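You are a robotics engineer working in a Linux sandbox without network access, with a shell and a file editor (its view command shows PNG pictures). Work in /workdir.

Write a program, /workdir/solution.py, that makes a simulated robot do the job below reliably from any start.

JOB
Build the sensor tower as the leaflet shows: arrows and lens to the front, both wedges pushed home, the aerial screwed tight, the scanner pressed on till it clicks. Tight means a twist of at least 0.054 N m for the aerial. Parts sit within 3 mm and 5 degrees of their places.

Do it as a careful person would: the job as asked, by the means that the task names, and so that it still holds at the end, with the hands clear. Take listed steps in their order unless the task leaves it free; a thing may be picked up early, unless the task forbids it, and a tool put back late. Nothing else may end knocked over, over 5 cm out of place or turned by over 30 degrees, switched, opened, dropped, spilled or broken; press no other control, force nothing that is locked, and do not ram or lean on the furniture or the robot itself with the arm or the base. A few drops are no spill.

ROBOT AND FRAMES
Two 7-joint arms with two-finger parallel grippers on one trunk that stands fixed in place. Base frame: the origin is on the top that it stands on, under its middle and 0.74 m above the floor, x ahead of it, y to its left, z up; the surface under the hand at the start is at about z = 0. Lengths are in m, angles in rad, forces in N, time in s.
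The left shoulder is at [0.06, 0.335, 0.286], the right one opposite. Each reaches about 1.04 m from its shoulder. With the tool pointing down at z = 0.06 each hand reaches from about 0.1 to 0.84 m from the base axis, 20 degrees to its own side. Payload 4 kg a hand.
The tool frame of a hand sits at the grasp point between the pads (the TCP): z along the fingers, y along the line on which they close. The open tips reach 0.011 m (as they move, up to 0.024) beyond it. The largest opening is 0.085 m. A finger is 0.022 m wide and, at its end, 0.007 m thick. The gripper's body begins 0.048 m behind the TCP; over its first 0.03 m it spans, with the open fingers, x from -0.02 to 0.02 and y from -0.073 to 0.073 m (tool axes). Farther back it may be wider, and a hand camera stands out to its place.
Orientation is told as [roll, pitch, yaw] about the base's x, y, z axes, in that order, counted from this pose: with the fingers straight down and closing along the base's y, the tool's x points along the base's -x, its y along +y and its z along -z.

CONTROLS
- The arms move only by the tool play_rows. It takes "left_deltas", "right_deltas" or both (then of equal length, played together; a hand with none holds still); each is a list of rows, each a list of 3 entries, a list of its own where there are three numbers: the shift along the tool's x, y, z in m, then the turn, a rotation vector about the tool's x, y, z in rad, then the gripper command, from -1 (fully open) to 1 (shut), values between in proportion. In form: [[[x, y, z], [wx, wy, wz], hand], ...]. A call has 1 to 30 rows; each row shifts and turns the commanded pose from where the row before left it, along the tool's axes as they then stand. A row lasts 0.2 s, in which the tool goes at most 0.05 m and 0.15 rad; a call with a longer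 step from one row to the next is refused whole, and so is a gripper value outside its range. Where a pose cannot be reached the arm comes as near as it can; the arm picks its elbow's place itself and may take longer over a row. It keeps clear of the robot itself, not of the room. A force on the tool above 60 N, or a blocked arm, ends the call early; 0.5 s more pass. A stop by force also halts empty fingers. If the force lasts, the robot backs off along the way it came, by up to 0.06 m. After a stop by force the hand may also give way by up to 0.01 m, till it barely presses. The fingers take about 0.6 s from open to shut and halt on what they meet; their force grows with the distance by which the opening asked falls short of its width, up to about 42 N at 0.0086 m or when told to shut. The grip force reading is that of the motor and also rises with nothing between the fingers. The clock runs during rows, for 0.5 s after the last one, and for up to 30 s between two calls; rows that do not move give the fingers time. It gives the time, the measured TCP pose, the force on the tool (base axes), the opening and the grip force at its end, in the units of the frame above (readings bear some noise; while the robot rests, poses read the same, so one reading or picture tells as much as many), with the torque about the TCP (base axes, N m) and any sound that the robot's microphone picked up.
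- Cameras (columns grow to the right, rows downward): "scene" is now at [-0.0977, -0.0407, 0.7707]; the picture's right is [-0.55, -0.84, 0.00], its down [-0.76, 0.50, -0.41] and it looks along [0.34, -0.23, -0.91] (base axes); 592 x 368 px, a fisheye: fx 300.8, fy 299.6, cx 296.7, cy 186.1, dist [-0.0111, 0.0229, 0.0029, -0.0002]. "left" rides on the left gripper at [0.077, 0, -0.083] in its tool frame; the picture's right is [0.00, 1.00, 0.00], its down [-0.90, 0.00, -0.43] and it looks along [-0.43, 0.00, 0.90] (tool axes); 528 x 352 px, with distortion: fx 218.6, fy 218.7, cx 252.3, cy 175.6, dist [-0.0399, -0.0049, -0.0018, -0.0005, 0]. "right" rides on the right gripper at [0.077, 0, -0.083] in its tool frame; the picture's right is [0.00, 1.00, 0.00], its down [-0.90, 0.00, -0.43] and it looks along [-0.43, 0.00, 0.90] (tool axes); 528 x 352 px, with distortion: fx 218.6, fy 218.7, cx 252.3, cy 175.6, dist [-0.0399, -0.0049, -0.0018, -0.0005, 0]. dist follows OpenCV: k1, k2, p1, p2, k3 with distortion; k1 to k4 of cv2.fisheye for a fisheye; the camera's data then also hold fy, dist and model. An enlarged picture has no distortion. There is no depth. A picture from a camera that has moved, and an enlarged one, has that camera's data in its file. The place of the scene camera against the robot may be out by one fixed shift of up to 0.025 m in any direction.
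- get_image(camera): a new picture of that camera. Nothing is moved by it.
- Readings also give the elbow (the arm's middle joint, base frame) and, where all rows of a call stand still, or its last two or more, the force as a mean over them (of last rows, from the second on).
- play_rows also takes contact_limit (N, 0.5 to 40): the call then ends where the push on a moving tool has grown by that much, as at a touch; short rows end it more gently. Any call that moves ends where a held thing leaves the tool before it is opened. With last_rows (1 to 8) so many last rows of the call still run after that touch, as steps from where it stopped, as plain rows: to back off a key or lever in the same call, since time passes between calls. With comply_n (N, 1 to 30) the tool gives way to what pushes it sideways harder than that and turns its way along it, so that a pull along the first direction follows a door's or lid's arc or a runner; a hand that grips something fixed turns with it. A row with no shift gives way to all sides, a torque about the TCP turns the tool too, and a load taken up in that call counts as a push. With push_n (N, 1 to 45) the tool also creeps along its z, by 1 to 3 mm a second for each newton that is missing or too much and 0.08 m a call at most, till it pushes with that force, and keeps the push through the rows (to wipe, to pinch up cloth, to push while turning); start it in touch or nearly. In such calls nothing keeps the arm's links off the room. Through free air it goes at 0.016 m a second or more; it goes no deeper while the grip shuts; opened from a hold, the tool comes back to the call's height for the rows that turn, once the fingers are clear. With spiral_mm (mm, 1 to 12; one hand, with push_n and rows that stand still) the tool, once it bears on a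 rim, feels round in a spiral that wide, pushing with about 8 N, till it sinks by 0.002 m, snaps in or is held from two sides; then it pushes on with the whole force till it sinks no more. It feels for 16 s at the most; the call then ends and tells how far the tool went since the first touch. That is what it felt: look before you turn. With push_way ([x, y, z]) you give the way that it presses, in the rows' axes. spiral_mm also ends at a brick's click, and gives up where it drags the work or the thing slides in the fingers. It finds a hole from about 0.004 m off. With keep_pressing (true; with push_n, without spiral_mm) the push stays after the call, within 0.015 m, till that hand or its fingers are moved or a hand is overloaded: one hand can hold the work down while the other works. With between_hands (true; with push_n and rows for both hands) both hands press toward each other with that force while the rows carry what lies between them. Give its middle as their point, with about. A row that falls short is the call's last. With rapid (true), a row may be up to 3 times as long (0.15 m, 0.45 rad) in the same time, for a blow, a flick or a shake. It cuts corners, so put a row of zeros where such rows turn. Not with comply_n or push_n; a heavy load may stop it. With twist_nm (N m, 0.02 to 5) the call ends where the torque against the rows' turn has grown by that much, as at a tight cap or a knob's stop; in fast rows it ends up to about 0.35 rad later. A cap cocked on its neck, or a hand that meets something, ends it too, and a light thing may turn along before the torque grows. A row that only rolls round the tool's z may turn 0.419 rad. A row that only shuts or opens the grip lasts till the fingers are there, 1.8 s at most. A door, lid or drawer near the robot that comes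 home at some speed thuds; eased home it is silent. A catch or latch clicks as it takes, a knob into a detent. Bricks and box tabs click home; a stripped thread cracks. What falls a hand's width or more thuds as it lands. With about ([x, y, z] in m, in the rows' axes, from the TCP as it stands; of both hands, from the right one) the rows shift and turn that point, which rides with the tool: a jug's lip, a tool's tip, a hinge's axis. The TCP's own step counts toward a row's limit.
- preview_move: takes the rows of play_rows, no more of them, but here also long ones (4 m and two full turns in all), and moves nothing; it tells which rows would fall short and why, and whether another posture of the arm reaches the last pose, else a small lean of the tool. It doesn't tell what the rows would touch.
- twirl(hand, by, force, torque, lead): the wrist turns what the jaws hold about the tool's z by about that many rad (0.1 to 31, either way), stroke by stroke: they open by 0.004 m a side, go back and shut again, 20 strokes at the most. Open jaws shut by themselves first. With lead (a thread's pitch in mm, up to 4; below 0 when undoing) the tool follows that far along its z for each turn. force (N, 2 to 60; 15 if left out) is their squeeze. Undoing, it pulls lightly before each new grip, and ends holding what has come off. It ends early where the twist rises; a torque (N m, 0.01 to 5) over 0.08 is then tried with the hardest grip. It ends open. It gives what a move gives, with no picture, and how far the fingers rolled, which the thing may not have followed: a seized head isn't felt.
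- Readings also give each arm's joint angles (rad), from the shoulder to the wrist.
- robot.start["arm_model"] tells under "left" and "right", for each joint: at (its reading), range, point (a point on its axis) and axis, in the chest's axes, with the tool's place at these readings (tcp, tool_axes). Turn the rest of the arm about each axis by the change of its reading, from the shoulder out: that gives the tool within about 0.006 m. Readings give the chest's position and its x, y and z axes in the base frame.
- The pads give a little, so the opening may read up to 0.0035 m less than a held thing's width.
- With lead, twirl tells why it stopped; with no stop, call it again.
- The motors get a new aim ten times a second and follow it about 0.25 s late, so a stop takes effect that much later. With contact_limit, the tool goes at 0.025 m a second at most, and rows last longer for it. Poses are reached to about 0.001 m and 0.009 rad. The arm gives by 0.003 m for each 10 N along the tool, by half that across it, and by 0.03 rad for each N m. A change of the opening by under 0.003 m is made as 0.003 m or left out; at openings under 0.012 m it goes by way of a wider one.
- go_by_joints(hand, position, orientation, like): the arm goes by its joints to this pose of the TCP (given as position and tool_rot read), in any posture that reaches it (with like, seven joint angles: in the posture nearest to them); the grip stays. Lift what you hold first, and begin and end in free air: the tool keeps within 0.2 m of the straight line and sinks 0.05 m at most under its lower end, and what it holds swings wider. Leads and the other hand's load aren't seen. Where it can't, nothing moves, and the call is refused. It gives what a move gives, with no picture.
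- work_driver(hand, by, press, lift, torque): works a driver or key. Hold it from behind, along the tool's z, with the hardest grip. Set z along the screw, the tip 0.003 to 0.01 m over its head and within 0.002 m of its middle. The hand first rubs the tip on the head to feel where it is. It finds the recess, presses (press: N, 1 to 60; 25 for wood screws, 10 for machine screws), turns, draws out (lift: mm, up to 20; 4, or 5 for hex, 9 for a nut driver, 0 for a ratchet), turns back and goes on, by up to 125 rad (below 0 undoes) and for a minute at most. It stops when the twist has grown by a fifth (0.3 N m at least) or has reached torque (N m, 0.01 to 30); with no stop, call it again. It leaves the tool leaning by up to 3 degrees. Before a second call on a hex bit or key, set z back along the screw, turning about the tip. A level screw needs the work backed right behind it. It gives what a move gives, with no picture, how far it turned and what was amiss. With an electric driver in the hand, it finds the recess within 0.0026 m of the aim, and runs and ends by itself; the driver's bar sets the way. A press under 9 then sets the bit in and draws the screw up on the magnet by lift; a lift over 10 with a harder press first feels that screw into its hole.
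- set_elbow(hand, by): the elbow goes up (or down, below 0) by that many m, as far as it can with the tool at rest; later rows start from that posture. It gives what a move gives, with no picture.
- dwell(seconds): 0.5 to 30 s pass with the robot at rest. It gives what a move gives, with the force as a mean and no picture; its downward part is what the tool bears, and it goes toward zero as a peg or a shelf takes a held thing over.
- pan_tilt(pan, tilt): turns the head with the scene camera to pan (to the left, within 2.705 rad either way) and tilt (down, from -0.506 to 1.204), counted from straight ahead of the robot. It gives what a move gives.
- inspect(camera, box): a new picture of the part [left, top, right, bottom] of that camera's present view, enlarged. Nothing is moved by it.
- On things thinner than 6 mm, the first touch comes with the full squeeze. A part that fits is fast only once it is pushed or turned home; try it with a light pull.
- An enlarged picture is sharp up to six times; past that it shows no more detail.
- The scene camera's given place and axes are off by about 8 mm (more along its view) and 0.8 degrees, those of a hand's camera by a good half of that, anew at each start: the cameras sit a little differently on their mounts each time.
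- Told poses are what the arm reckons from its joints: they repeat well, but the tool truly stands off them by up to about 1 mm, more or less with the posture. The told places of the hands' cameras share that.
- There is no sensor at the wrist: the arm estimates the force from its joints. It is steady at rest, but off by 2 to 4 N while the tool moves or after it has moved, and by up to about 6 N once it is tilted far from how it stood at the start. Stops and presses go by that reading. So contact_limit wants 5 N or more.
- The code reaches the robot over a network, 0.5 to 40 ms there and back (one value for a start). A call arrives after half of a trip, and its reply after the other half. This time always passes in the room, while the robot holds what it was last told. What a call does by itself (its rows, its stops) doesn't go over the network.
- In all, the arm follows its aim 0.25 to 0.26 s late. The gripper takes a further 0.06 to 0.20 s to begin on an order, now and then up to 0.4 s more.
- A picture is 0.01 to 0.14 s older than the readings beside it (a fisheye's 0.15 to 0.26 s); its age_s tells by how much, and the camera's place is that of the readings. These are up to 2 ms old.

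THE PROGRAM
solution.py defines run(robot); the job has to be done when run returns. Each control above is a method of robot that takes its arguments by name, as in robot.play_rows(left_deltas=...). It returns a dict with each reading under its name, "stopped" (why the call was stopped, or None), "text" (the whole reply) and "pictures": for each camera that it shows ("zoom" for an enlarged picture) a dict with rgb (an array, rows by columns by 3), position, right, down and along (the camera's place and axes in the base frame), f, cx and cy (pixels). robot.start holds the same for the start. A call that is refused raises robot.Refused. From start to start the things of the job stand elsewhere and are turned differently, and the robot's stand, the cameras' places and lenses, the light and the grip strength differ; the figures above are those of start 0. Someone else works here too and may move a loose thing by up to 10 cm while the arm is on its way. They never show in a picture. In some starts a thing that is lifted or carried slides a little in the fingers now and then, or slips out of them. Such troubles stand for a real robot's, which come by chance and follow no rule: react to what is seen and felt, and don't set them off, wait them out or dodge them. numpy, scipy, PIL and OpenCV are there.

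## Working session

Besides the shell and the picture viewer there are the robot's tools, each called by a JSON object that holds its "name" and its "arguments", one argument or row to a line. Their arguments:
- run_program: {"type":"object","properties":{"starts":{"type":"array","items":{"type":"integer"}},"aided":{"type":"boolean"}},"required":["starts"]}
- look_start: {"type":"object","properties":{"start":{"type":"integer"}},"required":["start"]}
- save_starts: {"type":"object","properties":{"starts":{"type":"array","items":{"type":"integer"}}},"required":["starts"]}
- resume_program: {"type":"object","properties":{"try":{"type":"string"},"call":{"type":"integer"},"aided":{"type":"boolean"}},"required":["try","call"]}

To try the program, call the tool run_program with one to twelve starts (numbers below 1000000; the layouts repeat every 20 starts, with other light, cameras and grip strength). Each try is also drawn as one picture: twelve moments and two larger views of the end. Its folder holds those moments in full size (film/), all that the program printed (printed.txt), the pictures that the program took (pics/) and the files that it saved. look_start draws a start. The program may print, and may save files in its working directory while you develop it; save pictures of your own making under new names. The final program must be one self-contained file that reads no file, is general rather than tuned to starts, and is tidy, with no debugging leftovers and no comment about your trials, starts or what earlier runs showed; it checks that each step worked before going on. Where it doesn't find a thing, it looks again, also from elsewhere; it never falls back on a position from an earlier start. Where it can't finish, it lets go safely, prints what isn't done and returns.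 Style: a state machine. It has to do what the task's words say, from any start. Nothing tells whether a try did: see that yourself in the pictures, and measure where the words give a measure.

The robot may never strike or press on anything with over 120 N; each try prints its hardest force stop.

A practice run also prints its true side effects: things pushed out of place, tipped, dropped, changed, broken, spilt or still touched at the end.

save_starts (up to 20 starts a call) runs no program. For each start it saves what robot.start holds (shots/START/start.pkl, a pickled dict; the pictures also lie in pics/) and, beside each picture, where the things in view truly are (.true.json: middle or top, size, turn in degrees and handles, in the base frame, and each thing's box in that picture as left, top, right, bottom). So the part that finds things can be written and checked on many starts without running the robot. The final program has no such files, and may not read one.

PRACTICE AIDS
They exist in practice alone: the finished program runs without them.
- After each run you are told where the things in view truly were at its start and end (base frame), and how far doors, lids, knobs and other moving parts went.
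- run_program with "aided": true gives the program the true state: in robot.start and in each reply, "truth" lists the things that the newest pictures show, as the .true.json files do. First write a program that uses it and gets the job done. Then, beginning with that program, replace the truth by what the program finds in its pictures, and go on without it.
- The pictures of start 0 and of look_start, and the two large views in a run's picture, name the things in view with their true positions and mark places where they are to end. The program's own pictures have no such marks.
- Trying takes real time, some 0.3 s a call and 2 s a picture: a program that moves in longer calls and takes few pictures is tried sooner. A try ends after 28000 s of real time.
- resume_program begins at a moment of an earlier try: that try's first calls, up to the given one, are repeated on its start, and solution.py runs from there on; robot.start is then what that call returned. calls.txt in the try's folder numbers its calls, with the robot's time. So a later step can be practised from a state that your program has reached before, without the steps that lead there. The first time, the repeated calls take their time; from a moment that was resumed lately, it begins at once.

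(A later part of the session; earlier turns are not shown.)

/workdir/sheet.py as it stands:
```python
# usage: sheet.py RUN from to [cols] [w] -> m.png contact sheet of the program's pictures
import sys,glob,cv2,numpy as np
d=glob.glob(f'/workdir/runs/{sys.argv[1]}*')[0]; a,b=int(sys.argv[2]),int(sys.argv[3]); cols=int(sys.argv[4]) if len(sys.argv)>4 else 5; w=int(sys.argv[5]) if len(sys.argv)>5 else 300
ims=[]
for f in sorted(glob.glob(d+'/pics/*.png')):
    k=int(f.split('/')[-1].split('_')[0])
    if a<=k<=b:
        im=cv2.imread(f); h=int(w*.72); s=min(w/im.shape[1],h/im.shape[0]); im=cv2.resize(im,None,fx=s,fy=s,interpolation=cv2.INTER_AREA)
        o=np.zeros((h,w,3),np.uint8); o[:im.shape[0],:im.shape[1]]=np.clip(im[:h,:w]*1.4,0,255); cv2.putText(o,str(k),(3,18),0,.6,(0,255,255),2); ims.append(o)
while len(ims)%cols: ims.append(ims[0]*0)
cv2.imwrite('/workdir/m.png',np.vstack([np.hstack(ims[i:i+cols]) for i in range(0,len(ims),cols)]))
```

```bash
cd /workdir && cat dev/e_world.py
```

```text
# ---------------------------------------------------------------- the workplace and the planning

# The table top with the walls behind it and to its left, in the table's frame.
ROOM = Shape(block(-900, 500, -900, 700, -200, -1), block(400, 600, -900, 700, 0, 1500),
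             block(-900, 600, 600, 800, 0, 1500))
HOVER = 0.07  # how far back from a grip the hand stands to look
LIFT = 0.055  # how far a part is lifted before it is carried
PICK_SPARE, TIGHT_SPARE, DROP_SPARE = 0.016, 0.006, 0.008  # how much wider than the part the fingers open
MARGIN = 0.016  # the room that the arm keeps on its way
Stop = collections.namedtuple("Stop", "T q swivel postures")  # postures: q, and those on the ways in and out
Hold = collections.namedtuple("Hold", "arm grip pick cost")
Goal = collections.namedtuple("Goal", "T near over turn cost")  # turn: against the seat; None on the table
Plan = collections.namedtuple("Plan", "arm grip pick place goal")
Push = collections.namedtuple("Push", "arm start end by")  # with the shut fingers; by: the shift of what is pushed


class Trouble(Exception):
    """Something didn't go as planned."""


class Part:
    """A part of the kit. T is where it lies while it is loose; `spot` where it sits on the base once built in."""

    def __init__(self, name, kind, seat, mates, berth):
        self.name, self.kind, self.shape = name, KINDS[kind], KINDS[kind].shape
        self.seat, self.mates, self.berth = seat, mates, berth
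        self.T, self.spot, self.done = None, None, False
        self.leads = []  # where it is to be looked for: pairs of a place and a reach
        self.doubts = collections.Counter()  # how often each pair of an arm and a grip has failed on it

    def lose(self, T, reach=0.1):
        """Forgets where the part is; it is likely within reach of T."""
        self.T, self.spot, self.berth, self.done = None, None, None, False
        self.leads = [(np.minimum(apply(T, self.shape.middle), (1, 1, 0.06)), reach)]


def balls_of(poses, local):
    """Balls carried along by each of these poses."""
    return np.vstack([np.c_[apply(T, local[:, :3]), local[:, 3]] for T in poses])


def clearance(balls, items):
    """The least distance, up to 0.03, between the balls and the items."""
    least = 0.03
    for shape, T in items:
        local, margin = apply(inv(T), balls[:, :3]), balls[:, 3:] + max(least, 0)
        near = np.all((local > shape.box[0] - margin) & (local < shape.box[1] + margin), axis=1)
        if near.any():
            least = min(least, shape.distance(local[near], balls[near, 3]).min())
    return least


def effort(stop):
    """What a Stop costs for the hand's lean and the arm's posture."""
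    lean = lean_of(stop.T @ DOWN)
    return (1.5 * lean + 0.25 * (lean > 0.1) + 3 * max(0, lean - 0.8) + abs(stop.swivel)
            + 4 * max(0, abs(stop.q[0]) - 1.9) + 2 * max(0, 0.9 - stop.q[3]) + 2 * (stop.q[5] < 0))


def cheapest(edges, revise, tries):
    """The cheapest path from node 0 to node 1, or None. The costs of the edges are only first guesses:
    `revise` tells what an edge costs besides, and is asked for those alone that matter."""
    pairs, revised = np.array([(0, 0), (1, 1), *edges]), set()
    costs = np.full((pairs.max() + 1,) * 2, math.inf)
    costs[tuple(pairs[2:].T)] = np.array(list(edges.values())) + 1e-6
    for _ in range(tries):
        totals, before = dijkstra(costs, indices=0, return_predecessors=True)
        if np.isinf(totals[1]):
            return None
        path = [1]
        while path[0]:
            path.insert(0, int(before[path[0]]))
        unknown = [edge for edge in zip(path, path[1:]) if edge not in revised]
        if not unknown:
            return path
        for edge in unknown:
            revised.add(edge)
            costs[edge] += revise(*edge)
            if np.isinf(costs[edge]):
                edges[edge] = math.inf
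                break
    return None


class World:
    """What is known of the things on the table, and the moves that keep clear of them."""

    def __init__(self, arms):
        self.arms = arms
        self.table = self.leaflet = self.holder = self.base = None
        self.home = None  # where the base stood at first
        self.parts = [Part(*step) for step in STEPS]

    def tower(self, names=None, skip=None):
        """The base and what is built in, in the base's frame."""
        named = [("base", BASE, HERE)] + [(p.name, p.shape, p.spot) for p in self.parts
                                          if p.spot is not None and p is not skip]
        return [(shape, T) for name, shape, T in named if names is None or name in names]

    def on_roof(self):
        return [part for part in self.parts if part.done and part.shape in (WEDGE, AERIAL, SCANNER)]

    def stock(self):
        """What still stands in the holder, and the holder, in the holder's frame."""
        return [(HOLDER, HERE)] + [(p.shape, p.berth) for p in self.parts if p.berth is not None]

    def set_holder(self, T):
        self.holder = levelled(T)
        for part in self.parts:
            if part.berth is not None:
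                part.T = self.holder @ part.berth

    def around(self, skip=None):
        """All things on the table but the tower and the part to skip."""
        things = [(COLUMN, HERE), (LEAFLET, self.leaflet), (HOLDER, self.holder)]
        things += [(p.shape, p.T) for p in self.parts if p is not skip and p.spot is None]
        return [(shape, T) for shape, T in things if T is not None]

    def things(self, skip=None):
        return self.around(skip) + (placed(self.tower(skip=skip), self.base) if self.base is not None else [])

    def on_table(self, spots):
        return np.all(np.abs(spots - self.table[:2, 3]) < (0.4, 0.6), axis=1)

    def hand_room(self, poses, gaps, skip=None, load=(), extra=()):
        """The clearance of a hand with its load at these poses."""
        local = np.vstack([fingers(round(gap / MM)).wire for gap in gaps] + [apply(T, s.wire) for s, T in load])
        balls = balls_of(poses, np.vstack([bare(local), HAND_BALLS]))
        return clearance(balls, [(ROOM, self.table), (STANDS, HERE), *self.things(skip), *extra])

    def arm_room(self, arm, q, parked=True):
        """The clearance of an arm in these postures from the room and from the other arm."""
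        def body(chain, q):
            return np.vstack([chain.links(q), balls_of(chain.forward(q)[0], HAND_BALLS)])

        other = self.arms[arm is self.arms[0]]
        mine, theirs = body(arm.chain, q), body(other.chain, (other.PARKED if parked else other.q)[None])
        between = np.linalg.norm(mine[:, None, :3] - theirs[:, :3], axis=2) - mine[:, 3:] - theirs[:, 3]
        fixed = [(ROOM, self.table), (COLUMN, HERE), (LEAFLET, self.leaflet)]
        return min(between.min() - 0.02, clearance(arm.chain.links(q), fixed), clearance(mine, fixed[:1]) + 0.01)

    def stops(self, arm, chains):
        """For each chain of poses, a Stop at its first pose if the arm reaches all of them alike, else None."""
        chains = np.array(chains)
        found = [None] * len(chains)
        for swivel in arm.SWIVELS:
            todo = [k for k, stop in enumerate(found) if stop is None]
            if todo:
                q, ok = arm.chain.inverse(chains[todo].reshape(-1, 4, 4), swivel)
                q, ok = q.reshape(len(todo), -1, 7), ok.reshape(len(todo), -1)
                for k, postures, reached in zip(todo, q, ok):
                    if reached.all() and np.ptp(postures, axis=0).max() < 1.2:
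                        found[k] = Stop(chains[k, 0], postures[0], swivel, postures)
        return found

    def posture(self, arm, T, swivel=0.0):
        for each in (swivel, *arm.SWIVELS):
            q, ok = arm.chain.inverse([T], each)
            if ok[0]:
                return q[0]
        return None

    def vantages(self, arm, target, distance, count):
        """Postures, as unlike as can be, in which the hand's camera faces the target from about this far."""
        for far in (distance, distance + 0.07, distance + 0.14):
            tools = [turn(z=yaw * DEG) @ DOWN for yaw in range(0, 360, 15)]
            tools = [shift(*target - apply(T @ arm.lens, (0, 0, far))) @ T for T in tools]
            found = [stop.q for stop in self.stops(arm, [[T] for T in tools]) if stop and abs(stop.q[6]) < 2.2
                     and min(self.hand_room([stop.T], [FULL_GAP]), self.arm_room(arm, stop.q[None])) > 0.02]
            if len(found) > count:
                found.sort(key=lambda q: q[6])
                return [found[k] for k in np.linspace(0, len(found) - 1, count).astype(int)]
        return []

    def seat(self, part, S, base):
        """The part's goal in the tower, with its poses just before it goes in and above the whole tower."""
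        T = base @ part.seat @ S
        way = T[:3, :3] @ part.kind.way
        near = shift(*-way * (part.kind.entries[0] + 5 * MM) + UP * (abs(way[2]) < 0.5) * MM) @ T
        top = max(apply(P, shape.corners)[:, 2].max() for shape, P in self.tower(skip=part) if shape is not AERIAL)
        return Goal(T, near, shift(z=max(0.0, top + 0.018 - near[2, 3])) @ near, S, 0.0)

    def free_spots(self, part, count=6):
        """Places on the table, handy for both arms, where the part can be put down."""
        spots = np.mgrid[0.1:0.55:0.03, -0.5:0.52:0.03].reshape(2, -1).T
        spots = spots[np.all(np.abs(spots - self.table[:2, 3]) < (0.3, 0.5), axis=1)]
        balls = np.c_[spots, np.full(len(spots), 0.02), np.full(len(spots), part.shape.radius)]
        room = np.min([shape.distance(apply(inv(T), balls[:, :3]), balls[:, 3])
                       for shape, T in [(STANDS, HERE), *self.things(part)]], axis=0)
        reach = np.array([np.linalg.norm(spots - arm.chain.points[1, :2], axis=1) for arm in self.arms])
        costs = np.abs(reach - 0.42).min(0) + 2 * np.maximum(reach.max(0) - 0.62, 0) - 6 * np.minimum(room, 0.09)
        chosen = []
        for k in np.argsort(costs):
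            if room[k] > 0.005 and all(np.linalg.norm(spots[k] - spot) > 0.08 for spot, _ in chosen):
                chosen.append((spots[k], 2 * costs[k]))
        return chosen[:count]

    def opening(self, part, T, width):
        """How wide the fingers open for a pick at T, and the room that they have. In a tight place they open less."""
        poses = [*line(T, T @ shift(z=-HOVER), 0.012), *line(T, shift(z=LIFT) @ T, 0.014)[1:]]
        for spare, most in ((PICK_SPARE, math.inf), (TIGHT_SPARE, 0.002)):
            gap = min(width + spare, FULL_GAP)
            room = min(most, self.hand_room(poses, [width, gap], part))
            if room > 0.002:
                break
        return gap, room

    def risk(self, part, arm, grip, stop, goal=None):
        """What the lack of room costs at a Stop, for building in at this goal or else for picking and putting down."""
        back = stop.T @ shift(z=-HOVER)
        if goal is None:
            hand = self.opening(part, stop.T, grip.width)[1] - 0.5 * MM
        else:
            poses = [*line(stop.T, back, 0.012), *line(stop.T, goal.near @ grip.T)]
            hand = self.hand_room(poses, [grip.width, min(grip.width + DROP_SPARE, FULL_GAP)], part) - 0.3 * MM
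        links = self.arm_room(arm, stop.postures) if hand > 0 else 0
        return 80 * (max(0, 0.008 - hand) + max(0, 0.02 - links)) if links > 0 else math.inf

    def picks(self, part, lies, arm, grips):
        """The pairs of a grip and a Stop with which this arm reaches the part where it lies."""
        starts = part.kind.turns if part.kind.round else [HERE]
        tools = [(grip, lies @ S @ grip.T) for grip in grips for S in starts]
        tools = [(grip, T) for grip, T in tools if not steep(T)]
        stops = self.stops(arm, [(T, T @ shift(z=-HOVER), shift(z=LIFT) @ T) for _, T in tools])
        return [(grip, stop) for (grip, _), stop in zip(tools, stops) if stop]

    def places(self, arm, grips, goals):
        """For each grip, the pairs of a goal and a Stop with which this arm reaches it."""
        tools = [(grip, goal) for grip in grips for goal in goals if not steep(goal.T @ grip.T)]
        stops = self.stops(arm, [(goal.T @ grip.T, goal.over @ grip.T, goal.T @ grip.T @ shift(z=-HOVER))
                                 for grip, goal in tools])
        found = collections.defaultdict(list)
        for (grip, goal), stop in zip(tools, stops):
            if stop:
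                found[grip].append((goal, stop))
        return found

    def seats(self, part):
        return [self.seat(part, S, self.base) for S in part.kind.turns]

    def entry(self, part, T):
        """The goal that a part at T is lined up with and how far it is from that; else None and infinity."""
        goal = min(self.seats(part), key=lambda goal: apart(goal.T, T)[1])
        by = offset(goal.T, T)
        short = -by[:3] @ part.kind.way
        if np.linalg.norm(by[:3] + short * part.kind.way) > 0.004 or np.linalg.norm(by[3:]) > 10 * DEG:
            return None, math.inf
        return goal, abs(short)

    def in_place(self, part, T, within):
        """Whether a part at T sits this near to its place."""
        goal = self.entry(part, T)[0]
        if goal is None:
            return False
        distance, angle = apart(goal.T, T)
        return distance < within and (lean_of(T) if part.kind.round else angle) < 4.5 * DEG

    def landings(self, part):
        """Goals on the table, in all the ways that the part can be laid down."""
        found = [(flat(*spot, 0, yaw * DEG) @ T, cost) for spot, cost in self.free_spots(part)
                 for yaw in range(0, 360, 30) for T in part.kind.rests]
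        return [Goal(T, shift(z=0.01) @ T, shift(z=LIFT) @ T, None, cost) for T, cost in found]

    def holds(self, part, grips, active):
        """The ways to get hold of a loose part with these grips."""
        return [Hold(arm, grip, stop, grip.cost + 0.5 * part.doubts[arm, grip] + 0.3 * (arm is not active)
                     + effort(stop) + 0.05 * np.abs(stop.q - arm.q).max())
                for arm in self.arms for grip, stop in self.picks(part, part.T, arm, grips)]

    def hemmed_in(self, part, holds):
        return all(self.risk(part, *hold[:3]) == math.inf for hold in holds)

    def direct(self, part, holds):
        """The best Plan that leads from one of these holds straight to the part's seat, or None."""
        def risk(plan, stop, goal):
            if id(stop) not in risks:
                risks[id(stop)] = self.risk(part, plan.arm, plan.grip, stop, goal)
            return risks[id(stop)]

        risks, queue, seats = {}, [], self.seats(part)
        places = {arm: self.places(arm, {hold.grip for hold in holds if hold.arm is arm}, seats) for arm in self.arms}
        for arm, grip, pick, cost in holds:
            for goal, place in places[arm][grip]:
                total = (cost + effort(place) + 0.15 * np.abs(place.q - pick.q).max()
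                         + 0.2 * abs(place.q[6]) * (part.shape is AERIAL))
                queue.append((total, len(queue), False, Plan(arm, grip, pick, place, goal)))
        heapq.heapify(queue)
        while queue and queue[0][0] < math.inf:
            cost, number, checked, plan = heapq.heappop(queue)
            if checked:
                return plan
            cost += risk(plan, plan.place, plan.goal) + (0 if part.T is None else risk(plan, plan.pick, None))
            heapq.heappush(queue, (cost, number, True, plan))
        return None

    def staged(self, part, holds):
        """The first Plan of the best chain of put-downs that leads from one of these holds to the part's seat."""
        def link(a, b, cost, *stop):
            edges[numbers[a], numbers[b]] = cost
            steps[numbers[a], numbers[b]] = stop

        def revise(a, b):
            return self.risk(part, *steps[a, b][:4]) if steps[a, b] else 0

        if part.T is not None and self.hemmed_in(part, holds):
            return None
        kind, landings, seats = part.kind, self.landings(part), self.seats(part)
        numbers, edges, steps = collections.defaultdict(itertools.count(2).__next__, start=0, end=1), {}, {}
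        places = {arm: self.places(arm, kind.all_grips, landings) for arm in self.arms}
        for k, (arm, grip, pick, cost) in enumerate(holds):
            link("start", ("first", k), cost, *(() if part.T is None else (arm, grip, pick)))
            for goal, stop in places[arm][grip]:
                link(("first", k), id(goal), 2 + goal.cost + effort(stop), arm, grip, stop, None, goal)
        for arm in self.arms:
            for grip, reached in places[arm].items():
                cost = grip.cost + 0.5 * part.doubts[arm, grip]
                for goal, stop in reached:
                    link(id(goal), (arm, grip), cost + effort(stop), arm, grip, stop)
                    link((arm, grip), id(goal), 2 + goal.cost + effort(stop), arm, grip, stop)
            for grip, reached in self.places(arm, kind.grips, seats).items():
                for goal, stop in reached:
                    link((arm, grip), id(goal), effort(stop), arm, grip, stop, goal)
                    link(id(goal), "end", 0)
        path = cheapest(edges, revise, 600)
        if path is None:
            return None
        arm, grip, place, _, goal = steps[path[1], path[2]]
        return Plan(arm, grip, steps[0, path[1]][2] if steps[0, path[1]] else None, place, goal)

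    def slides(self, part):
        """The shifts along the table that are free for a part, with their costs. Loose parts may give way."""
        points, others, spot = apply(part.T, part.shape.wire), self.things(part), self.free_spots(part)[0][0]
        fixed = [(shape, T) for shape, T in others if not any(T is p.T and p.berth is None for p in self.parts)]
        least = np.clip(clearance(bare(points), fixed) - 0.002, -0.005, -0.002)
        for yaw in range(0, 360, 4):
            bumped = False
            for by in np.arange(0.01, 0.3, 0.01)[:, None] * turn(z=yaw * DEG)[:3, 0]:
                there = points + by
                if clearance(bare(there), fixed) < least or not self.on_table((there + 0.1 * by)[:, :2]).all():
                    break
                room, length = clearance(bare(there), others), np.linalg.norm(by)
                bumped |= room < least
                if length > 0.025:
                    yield np.linalg.norm(there[:, :2].mean(0) - spot) + 2 * length - 50 * room + 0.3 * bumped, by

    def push(self, shape, T, slides, free):
        """The cheapest Push of a thing at T by one of these slides, or None. `free` tells whether the hand has room
        at some poses once the thing has made a slide."""
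        points, middle = apply(T, shape.wire), apply(T, shape.middle)
        chance, pushes = np.random.default_rng(0), []
        for cost, by in slides:
            way, side = unit(by), np.cross(UP, unit(by))
            for aside, x, y, roll in chance.normal(0, (0.15, 0.25, 0.25, 9), (12, 4)):
                tip = middle + aside * np.ptp(points @ side) * side - (((middle - points) @ way).max() + 0.02) * way
                tip[2] = points[:, 2].min() + 0.003 + 0.012 * math.hypot(x, y)
                start = pose(tip, (x, y, 0)) @ turn(z=roll) @ DOWN @ shift(z=-protrusion(0))
                pushes.append((cost + 3 * abs(aside) + math.hypot(x, y), start, by))
        for _, start, by in sorted(pushes, key=lambda push: push[0]):
            end = shift(*by + 0.01 * unit(by)) @ start
            chain = [start, start @ shift(z=-HOVER), end, end @ shift(z=-HOVER)]
            if self.hand_room(line(*chain[:2]), [0]) > MM and free(line(start, end) + line(*chain[2:]), by):
                for arm in self.arms:
                    stop = self.stops(arm, [chain])[0]
                    if stop and self.arm_room(arm, stop.postures) > 0.005:
                        return Push(arm, stop, end, by)
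        return None

    def shove(self, part):
        """A Push that brings a hemmed-in part towards the open, or None."""
        return self.push(part.shape, part.T, self.slides(part), lambda poses, _: self.hand_room(poses, [0], part) > MM)

    def shifted(self, by):
        """The workplace as it would be with the tower shifted."""
        other = copy.copy(self)
        other.base = shift(*by) @ self.base
        return other

    def make_room(self, part):
        """A Push on the roof, or else on the base, that moves the tower so that a part can be gripped, or None."""
        def helps(world):
            return (apart(world.base, self.home)[0] < 0.045
                    and clearance(bare(apply(world.base, BASE.wire)), self.around()) > 0
                    and not world.hemmed_in(part, world.holds(part, part.kind.all_grips, None)))

        shape, spot = self.tower(["base", "roof"])[-1]
        towards = unit(apply(part.T, part.shape.middle) - self.base[:3, 3])
        slides = [(way @ towards, 0.035 * way) for way in np.array(SIDES) @ levelled(self.base)[:3, :3].T
                  if helps(self.shifted(0.035 * way))]
        return self.push(shape, self.base @ spot, 8 * slides,
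                         lambda poses, by: self.shifted(by).hand_room(poses, [0]) > MM)

    def route(self, arm, goal, gap, part=None, load=()):
        """Postures that lead from the arm's own to `goal` in straight lines of the joints, or None."""
        def room(q):
            return min(self.hand_room(arm.chain.forward(q)[0], [gap], part, load),
                       self.arm_room(arm, q, parked=False) + 0.01)

        def sweep(a, b):
            return np.abs(b - a) @ (0.7, 0.7, 0.4, 0.6, 0.3, 0.35, 0.12)

        def revise(a, b):
            """A leg has to keep the full margin, except next to an end that has less."""
            q = np.linspace(nodes[a], nodes[b], 2 + int(sweep(nodes[a], nodes[b]) / 0.02))
            slope = 2 * MM * np.arange(-1, len(q) - 1)
            need = np.minimum(MARGIN, np.minimum(rooms[a] + slope, rooms[b] + slope[::-1]))
            return 0 if all(room(q[need == each]) > each for each in np.unique(need)[::-1]) else math.inf

        def raised(q):
            T = arm.chain.forward(q[None])[0][0]
            above, ok = arm.chain.inverse([shift(z=z) @ T for z in (0.03, 0.07, 0.12, 0.2)], q[2])
            high = [q - (0, up, 0, 0, 0, 0, 0) for up in (0.25, 0.6)] + [np.r_[q[0], 0, 0, 1.6, 0, 1.5, q[6]]]
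            return [p for p in above[ok] if np.abs(p - q).max() < 1.2] + high

        nodes, chance = [arm.q, goal], np.random.default_rng(0)
        rooms, edges = [room(q[None]) for q in nodes], {}
        more = raised(arm.q) + raised(goal) + [(arm.q + goal) / 2 + (0, up, 0, bend, 0, -up - bend, 0) for up, bend
                                               in ((-0.15, 0), (-0.35, 0), (-0.35, 0.4), (-0.35, -0.4), (-0.7, 0))]
        for _ in range(4):
            for q in more:
                if np.all((q > arm.chain.limits[0] + 0.05) & (q < arm.chain.limits[1] - 0.05)):
                    free = room(q[None])
                    if free > min(MARGIN, max(min(rooms[:2]), 0.004)):
                        nodes.append(q)
                        rooms.append(free)
            for a, b in itertools.permutations(range(len(nodes)), 2):
                edges.setdefault((a, b), 0.15 + sweep(nodes[a], nodes[b]) + 20 * max(0, MARGIN - rooms[b]))
            path = cheapest(edges, revise, 150)
            if path:
                return [nodes[k] for k in path[1:]]
            more = [q + chance.normal(0, spread, 7)
                    for q in (arm.q, goal, arm.PARKED) for spread in (0.1, 0.3, 0.5) * 4]
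        return None
```

```bash
cd /workdir && grep -n -E "^== (choose|shove|search|set_down|give_up|recover)|^!!|plan|finer" runs/045_start213/notes.txt | sed -n '8,80p' | cut -c1-210
```

```text
335:== choose rear panel call 169 t=273.5
336:== search rear panel call 169 t=273.5
357:== search rear panel call 185 t=302.4
382:   finer [((1.91), array([352.3,  50.6,  17. ,  -0.2,  -0.2,   0.1])), ((1.91), array([352.1,  50.8,  17. ,  -0. ,  -0. ,   0.2]))]
384:== choose rear panel call 205 t=347.4
447:== choose front panel call 232 t=406.1
473:!! the hand was stopped: stopped in row 14 (right hand): the held thing left the tool; the commanded pose is now the measured one
476:== recover camera call 247 t=431.5
499:== choose camera call 260 t=445.0
500:== search camera call 260 t=445.0
521:== search camera call 276 t=473.2
546:   finer [((1.73), array([214.4,  -7.6,  12.6,  65.2,  -0.2,  69.8])), ((0.97), array([213.7,  -7.2,  16.8,  89.2,  -0. ,  70.6]))]
548:== choose camera call 296 t=519.2
568:!! the camera isn't between the fingers
571:== recover camera call 309 t=570.7
593:== choose camera call 321 t=581.0
594:== search camera call 321 t=581.0
615:== search camera call 337 t=609.3
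640:   finer [((1.73), array([213.4,  -7.3,  12.4,  64.5,  -0.3,  69.7])), ((0.94), array([212.5,  -6.7,  16.8,  89.2,  -0. ,  69.8]))]
642:== choose camera call 357 t=652.9
675:== set_down camera call 377 t=720.6
686:== choose camera call 381 t=731.6
687:== search camera call 381 t=731.6
710:   finer [((1.68), array([  99.7, -140.3,   29.4,  179.6,    0.2,   89.6])), ((1.67), array([  99.7, -140.4,   29.4,  180. ,    0. ,   89.6]))]
712:== choose camera call 399 t=767.2
713:== shove camera call 399 t=767.2
746:== choose camera call 418 t=826.2
747:== shove camera call 418 t=826.2
775:== choose camera call 433 t=868.6
776:== shove camera call 433 t=868.6
808:== choose camera call 452 t=916.3
809:== shove camera call 452 t=916.3
837:== choose camera call 467 t=958.2
838:== shove camera call 467 t=958.2
872:== choose camera call 487 t=1007.6
873:== shove camera call 487 t=1007.6
901:== choose camera call 502 t=1049.9
902:== shove camera call 502 t=1049.9
935:== choose camera call 521 t=1099.3
936:== shove camera call 521 t=1099.3
964:== choose camera call 536 t=1139.2
965:== shove camera call 536 t=1139.2
998:== choose camera call 555 t=1185.8
999:== shove camera call 555 t=1185.8
1028:== choose camera call 573 t=1237.3
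1029:== give_up camera call 573 t=1237.3
```

```bash
cd /workdir && sed -n '447,476p;546,571p;642,775p' runs/045_start213/notes.txt | grep -v -E "error|view|still|seek|go (left|right)" | cut -c1-190; python sheet.py 045_start213 255 470 8 200
```

```text
== choose front panel call 232 t=406.1
== approach camera call 232 t=406.1
      #233 t=407.6 play_rows right 1  p=[351.4 -39.9 134.7] F=[0.0, -0.5, -0.4] gap=0.0473 gf=0.1   
      #234 t=409.4 go_by_joints right   p=[368.9 -23.7 240.8] F=[1.4, 0.0, -0.8] gap=0.0473 gf=0.0   
      #235 t=412.1 go_by_joints right   p=[328.1  -7.4 214. ] F=[0.7, -1.1, 1.0] gap=0.0473 gf=0.1   
      #236 t=414.7 go_by_joints right   p=[285.7   2.6 188.9] F=[0.5, -0.3, 2.1] gap=0.0473 gf=0.0   
      #237 t=417.3 go_by_joints right   p=[242.8   7.4 165.8] F=[0.6, -0.7, 0.3] gap=0.0473 gf=0.1   
      #238 t=419.9 go_by_joints right   p=[201.9   5.4 144.7] F=[1.2, -1.0, 0.2] gap=0.0473 gf=0.1   
      #239 t=420.9 go_by_joints right   p=[201.7   4.4 114.7] F=[0.2, 0.3, 1.9] gap=0.0473 gf=0.0   
   round [(1.76), (0.74), (0.5), (0.94)] [ 0.45 -0.22 -0.12  0.  ]
   loose 1.76 [-0.15  0.7   0.1  -0.06  0.01 -1.87] [202.1   7.    0.1  -0.1   0.  172.4]
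== grasp camera call 240 t=420.9
      #241 t=422.1 play_rows right 2  p=[201.6   4.7 114.3] F=[0.0, 1.3, -1.0] gap=0.0473 gf=0.0   
      #242 t=426.4 play_rows right 19 {'contact_limit': 7} p=[201.6   4.2  45.3] F=[1.0, -0.8, 3.8] gap=0.0473 gf=0.0   
   loose 1.63 [-0.2   0.59  0.56 -0.03  0.04 -0.17] [202.2   6.4   0.6  -0.1   0.  172.2]
      #244 t=427.3 play_rows right 1  p=[201.4   4.1  46. ] F=[1.1, -0.4, 1.5] gap=0.0473 gf=0.0   
      #245 t=428.5 play_rows right 1  p=[201.2   4.1  46. ] F=[0.9, -0.3, 1.5] gap=0.0313 gf=33.5   
== lift camera call 245 t=428.5
      #246 t=431.5 play_rows right 14 {'contact_limit': 15} p=[201.9   4.   97.1] F=[-0.8, -1.1, -0.8] gap=0.0 gf=27.3 ['stopped in row 14 (right hand): the held thing left the tool; the com
!! the hand was stopped: stopped in row 14 (right hand): the held thing left the tool; the commanded pose is now the measured one
      truth tower base [0.351, 0.006, 0.011] 1.0 0 [0.0, 0.022]
      truth camera [0.233, -0.025, 0.019] -112.0 91 [-0.005, 0.043]
== recover camera call 247 t=431.5
   finer [((1.73), array([214.4,  -7.6,  12.6,  65.2,  -0.2,  69.8])), ((0.97), array([213.7,  -7.2,  16.8,  89.2,  -0. ,  70.6]))]
   found [227. -12.  19.] 65 truth [([0.226, -0.012, 0.018], 116)]
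== choose camera call 296 t=519.2
== approach camera call 296 t=519.2
      #297 t=551.4 go_by_joints right   p=[325.5  -6.9 271.2] F=[-1.0, -1.1, 0.2] gap=0.008 gf=0.1   
      #298 t=553.5 go_by_joints right   p=[440.2 -74.8 400.6] F=[1.4, -0.8, -1.2] gap=0.008 gf=0.1   
      #299 t=555.6 go_by_joints right   p=[ 495.4 -195.7  546.1] F=[1.2, -1.3, -0.6] gap=0.008 gf=0.0   
      #300 t=557.8 go_by_joints right   p=[ 467.3 -329.4  693.5] F=[0.3, -2.8, 0.4] gap=0.008 gf=0.1   
      #301 t=558.9 play_rows left 1  p=[467.3 328.1 693.1] F=[0.2, -0.2, 0.6] gap=0.046 gf=0.1   
      #302 t=561.2 go_by_joints left   p=[441.3  96.8 515.6] F=[0.8, 0.2, 0.7] gap=0.046 gf=0.0   
      #303 t=563.2 go_by_joints left   p=[252.4 -47.2 352.7] F=[0.2, 0.0, 1.1] gap=0.046 gf=0.0   
      #304 t=565.5 go_by_joints left   p=[234.8 -15.7 102.1] F=[-1.4, -0.9, -0.6] gap=0.046 gf=0.1   
   loose 1.55 [-0.36  0.63 -1.54 -0.16  0.33  0.07] [212.7  -7.3  12.5  65.1  -0.1  70.2]
== grasp camera call 305 t=565.5
      #306 t=566.4 play_rows left 1  p=[233.6 -15.  101.8] F=[-0.8, -0.9, -1.2] gap=0.046 gf=0.1   
      #307 t=570.7 play_rows left 19 {'contact_limit': 7} p=[227.  -12.7  32.6] F=[-0.6, -0.1, -1.2] gap=0.046 gf=0.1   
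   loose 0.81 [-0.75  0.3  -0.45 -0.15  0.91  0.46] [212.   -7.9  12.6  64.9  -0.2  71.2]
!! the camera isn't between the fingers
      truth tower base [0.351, 0.006, 0.011] 1.0 0 [0.0, 0.022]
      truth camera [0.226, -0.012, 0.018] -110.0 116 [-0.004, 0.041]
== recover camera call 309 t=570.7
== choose camera call 357 t=652.9
== approach camera call 357 t=652.9
      #358 t=683.7 play_rows left 1  p=[189.4 -11.  169.4] F=[0.2, -1.2, -0.1] gap=0.046 gf=0.1   
      #359 t=686.5 go_by_joints left   p=[199.3 -13.6 153.6] F=[-1.7, -0.3, -0.5] gap=0.046 gf=0.0   
      #360 t=689.0 go_by_joints left   p=[210.6 -15.3 137.3] F=[0.1, -0.7, -0.2] gap=0.046 gf=0.1   
      #361 t=691.6 go_by_joints left   p=[221.2 -16.  120.5] F=[-1.7, 0.4, -0.2] gap=0.046 gf=0.1   
      #362 t=694.1 go_by_joints left   p=[232.9 -14.6 102.7] F=[-1.4, -1.4, -1.3] gap=0.046 gf=0.0   
   loose 1.64 [-0.27  0.05 -0.93 -0.02  0.53  0.18] [212.5  -7.2  12.1  64.4  -0.2  70.3]
== grasp camera call 363 t=694.1
      #364 t=695.0 play_rows left 1  p=[231.8 -14.7 101.7] F=[-0.7, -0.9, -0.9] gap=0.046 gf=0.0   
      #365 t=699.4 play_rows left 19 {'contact_limit': 7} p=[227.3 -12.6  32.7] F=[-0.9, 1.1, -0.3] gap=0.046 gf=0.1   
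   loose 0.91 [-0.11  0.28 -0.32 -0.24  0.25  0.14] [212.1  -7.2  12.2  64.2  -0.2  70.5]
      #367 t=700.4 play_rows left 2  p=[226.4 -12.7  33. ] F=[-0.4, 0.6, 0.0] gap=0.046 gf=0.1   
      #368 t=701.8 play_rows left 1  p=[226.5 -12.7  33.1] F=[-0.3, 0.3, 0.1] gap=0.0399 gf=33.7   
== lift camera call 368 t=701.8
      #369 t=705.1 play_rows left 14 {'contact_limit': 15} p=[226.3 -12.5  87.8] F=[0.2, 0.2, -0.4] gap=0.0399 gf=33.5   
== carry camera call 369 t=705.1
      #370 t=707.2 go_by_joints left   p=[212.2 -19.2  77.2] F=[-1.8, -0.8, 0.5] gap=0.0399 gf=33.7   
      #371 t=709.1 go_by_joints left   p=[194.9 -30.4  69.6] F=[-1.6, -0.7, -2.4] gap=0.0399 gf=33.4   
      #372 t=710.9 go_by_joints left   p=[177.7 -43.9  64.8] F=[-0.9, 0.1, -1.8] gap=0.0399 gf=33.5   
      #373 t=713.0 go_by_joints left   p=[160.7 -59.5  61.4] F=[-0.6, -0.8, -1.1] gap=0.0399 gf=33.8   
      #374 t=714.8 go_by_joints left   p=[144.5 -78.5  61.7] F=[-0.8, 0.2, -1.8] gap=0.0399 gf=33.9   
      #375 t=716.8 go_by_joints left   p=[130.5 -98.9  64.4] F=[-1.6, -0.9, -2.5] gap=0.0399 gf=33.6   
      #376 t=718.6 go_by_joints left   p=[ 119.6 -119.9   69.8] F=[-1.2, 0.0, -2.5] gap=0.0399 gf=33.0   
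      #377 t=720.6 go_by_joints left   p=[ 112.1 -140.    77.5] F=[-1.2, -1.1, -2.6] gap=0.0399 gf=33.7   
== set_down camera call 377 t=720.6
      guess 0.75 0.78 [ 0.28  0.71 -0.89 -0.11  0.1   0.35]
      turned 0.78 [ 0.2   0.69 -1.18 -0.01  0.39  0.35]
   held 0.75 [ 0.45  0.65 -0.35  0.18 -0.03  0.18]
      #379 t=726.6 play_rows left 21 {'contact_limit': 7} p=[ 113.  -140.8   22.1] F=[-0.5, -1.3, 2.1] gap=0.0399 gf=33.0   
      #380 t=728.1 play_rows left 1  p=[ 113.  -140.7   22. ] F=[-0.6, -2.2, -2.4] gap=0.0481 gf=0.1   
      #381 t=731.6 play_rows left 15 {'contact_limit': 12} p=[ 174.2 -141.    54.6] F=[-2.8, -2.2, -3.9] gap=0.0481 gf=0.1   
== choose camera call 381 t=731.6
== search camera call 381 t=731.6
      #382 t=734.4 go_by_joints left   p=[ 159.8 -133.9   60.6] F=[-1.0, -0.4, -0.5] gap=0.0481 gf=0.1   
      #383 t=736.6 go_by_joints left   p=[ 150.8 -126.7   68.3] F=[-1.8, 0.8, -2.0] gap=0.0481 gf=0.1   
      #384 t=739.0 go_by_joints left   p=[ 145.  -120.5   78.2] F=[0.6, -1.3, -1.6] gap=0.0481 gf=0.1   
      #385 t=741.4 go_by_joints left   p=[ 141.9 -116.3   90.1] F=[-1.7, -1.1, -1.7] gap=0.0481 gf=0.0   
      #386 t=743.8 go_by_joints left   p=[ 139.8 -114.5  104.7] F=[0.1, -0.3, -1.5] gap=0.0481 gf=0.1   
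      #387 t=746.1 go_by_joints left   p=[ 137.9 -115.4  123.1] F=[-0.6, -0.5, -1.2] gap=0.0481 gf=0.1   
      #388 t=748.4 go_by_joints left   p=[ 135.4 -118.6  143.3] F=[0.1, -0.6, -0.8] gap=0.0481 gf=0.0   
      #389 t=750.7 go_by_joints left   p=[ 129.8 -122.4  166.2] F=[0.1, 0.3, -0.8] gap=0.0481 gf=0.0   
   tower 0.89 [-1.7  -0.07 -0.7  -0.19  0.03 -0.32]
      #392 t=753.1 go_by_joints left   p=[ 130.4 -139.6  165.6] F=[-1.7, 1.2, -0.4] gap=0.0481 gf=0.0   
      #393 t=755.3 go_by_joints left   p=[ 130.  -157.2  165.5] F=[0.3, 0.2, -0.4] gap=0.0481 gf=0.2   
      #395 t=758.5 go_by_joints left   p=[ 112.4 -134.4  200.9] F=[0.7, -0.4, -1.6] gap=0.0481 gf=0.1   
      #396 t=761.4 go_by_joints left   p=[  95.8 -107.6  234.5] F=[0.2, -1.3, -1.3] gap=0.0481 gf=0.0   
      #397 t=764.3 go_by_joints left   p=[  83.  -116.8  200. ] F=[-0.5, 0.3, 1.9] gap=0.0481 gf=0.1   
      #398 t=767.2 go_by_joints left   p=[  69.8 -123.   165.9] F=[0.2, 0.3, -1.0] gap=0.0481 gf=0.1   
   heap [0.51 0.5  0.36 0.36 0.33 0.31 0.28 0.25 0.23 0.22]
   hunt [1.96 1.88 1.19 1.05 1.01 0.97 0.93 0.91] 58
   twins [(1.71), (0.51), (1.63), (0.44)]
   finer [((1.68), array([  99.7, -140.3,   29.4,  179.6,    0.2,   89.6])), ((1.67), array([  99.7, -140.4,   29.4,  180. ,    0. ,   89.6]))]
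   found [ 100. -140.   15.] 180 truth [([0.1, -0.141, 0.015], 180)]
== choose camera call 399 t=767.2
== shove camera call 399 t=767.2
      #400 t=798.3 play_rows left 1  p=[  69.9 -123.1  166.1] F=[0.1, 0.3, -1.0] gap=0.0 gf=27.0   
      #401 t=800.4 go_by_joints left   p=[162.6 -50.8 125.2] F=[-0.7, -1.0, -0.1] gap=0.0 gf=27.4   
      #402 t=802.4 go_by_joints left   p=[208.5   4.6 100.7] F=[0.1, -0.3, -0.7] gap=0.0 gf=27.5   
      #403 t=806.5 play_rows left 18 {'contact_limit': 7} p=[228.3   4.7  33.5] F=[-0.3, 1.4, 1.0] gap=0.0 gf=27.3   
      #404 t=813.0 play_rows left 30 {'contact_limit': 15} p=[254.6   4.2  96.3] F=[0.5, 1.2, 0.2] gap=0.0 gf=27.1   
      #405 t=813.8 play_rows left 1 {'contact_limit': 15} p=[253.6   4.7 101. ] F=[-0.2, 1.1, -0.5] gap=0.0 gf=27.3   
   tower 0.88 [-5.16 -1.36  1.02  0.2   0.05 -1.47]
== survey camera call 406 t=813.8
      #407 t=815.3 go_by_joints left   p=[276.3 -21.2 199.2] F=[-0.3, -0.9, 0.1] gap=0.0 gf=26.7   
      #408 t=818.0 go_by_joints left   p=[382.4  19.5 293.2] F=[0.1, 0.2, 0.1] gap=0.0 gf=27.2   
      #409 t=820.7 go_by_joints left   p=[463.8  96.7 409.1] F=[0.7, -0.2, -0.2] gap=0.0 gf=27.7   
      #410 t=823.4 go_by_joints left   p=[500.  207.3 545.5] F=[-0.8, 1.2, 1.0] gap=0.0 gf=27.5   
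      #411 t=826.2 go_by_joints left   p=[467.2 329.  693.4] F=[0.1, 0.3, 0.8] gap=0.0 gf=27.4   
== choose camera call 418 t=826.2
== shove camera call 418 t=826.2
      #419 t=847.5 play_rows left 1  p=[467.4 328.8 693.2] F=[0.0, 0.4, 0.9] gap=0.0 gf=26.9   
      #420 t=850.2 go_by_joints left   p=[559.2  53.3 410. ] F=[0.0, 0.3, 0.9] gap=0.0 gf=27.1   
      #421 t=852.8 go_by_joints left   p=[ 365.6 -132.1   99.4] F=[0.9, 0.2, 0.0] gap=0.0 gf=27.8   
      #422 t=856.9 play_rows left 18 {'contact_limit': 7} p=[ 377.5 -108.7   34.8] F=[-1.6, -0.1, 0.2] gap=0.0 gf=26.8   
      #423 t=863.4 play_rows left 30 {'contact_limit': 15} p=[365.6 -88.1 100.1] F=[-0.1, -0.3, -0.9] gap=0.0 gf=27.7   
   tower 0.75 [ 0.06 -7.12 -0.11 -0.48 -0.14 -0.  ]
== survey camera call 424 t=863.4
      #425 t=866.1 go_by_joints left   p=[548.8  71.4 398.6] F=[0.8, 0.2, 0.0] gap=0.0 gf=27.1   
      #426 t=868.6 go_by_joints left   p=[467.1 328.4 693.3] F=[0.3, -0.9, 0.5] gap=0.0 gf=27.5   
== choose camera call 433 t=868.6
```

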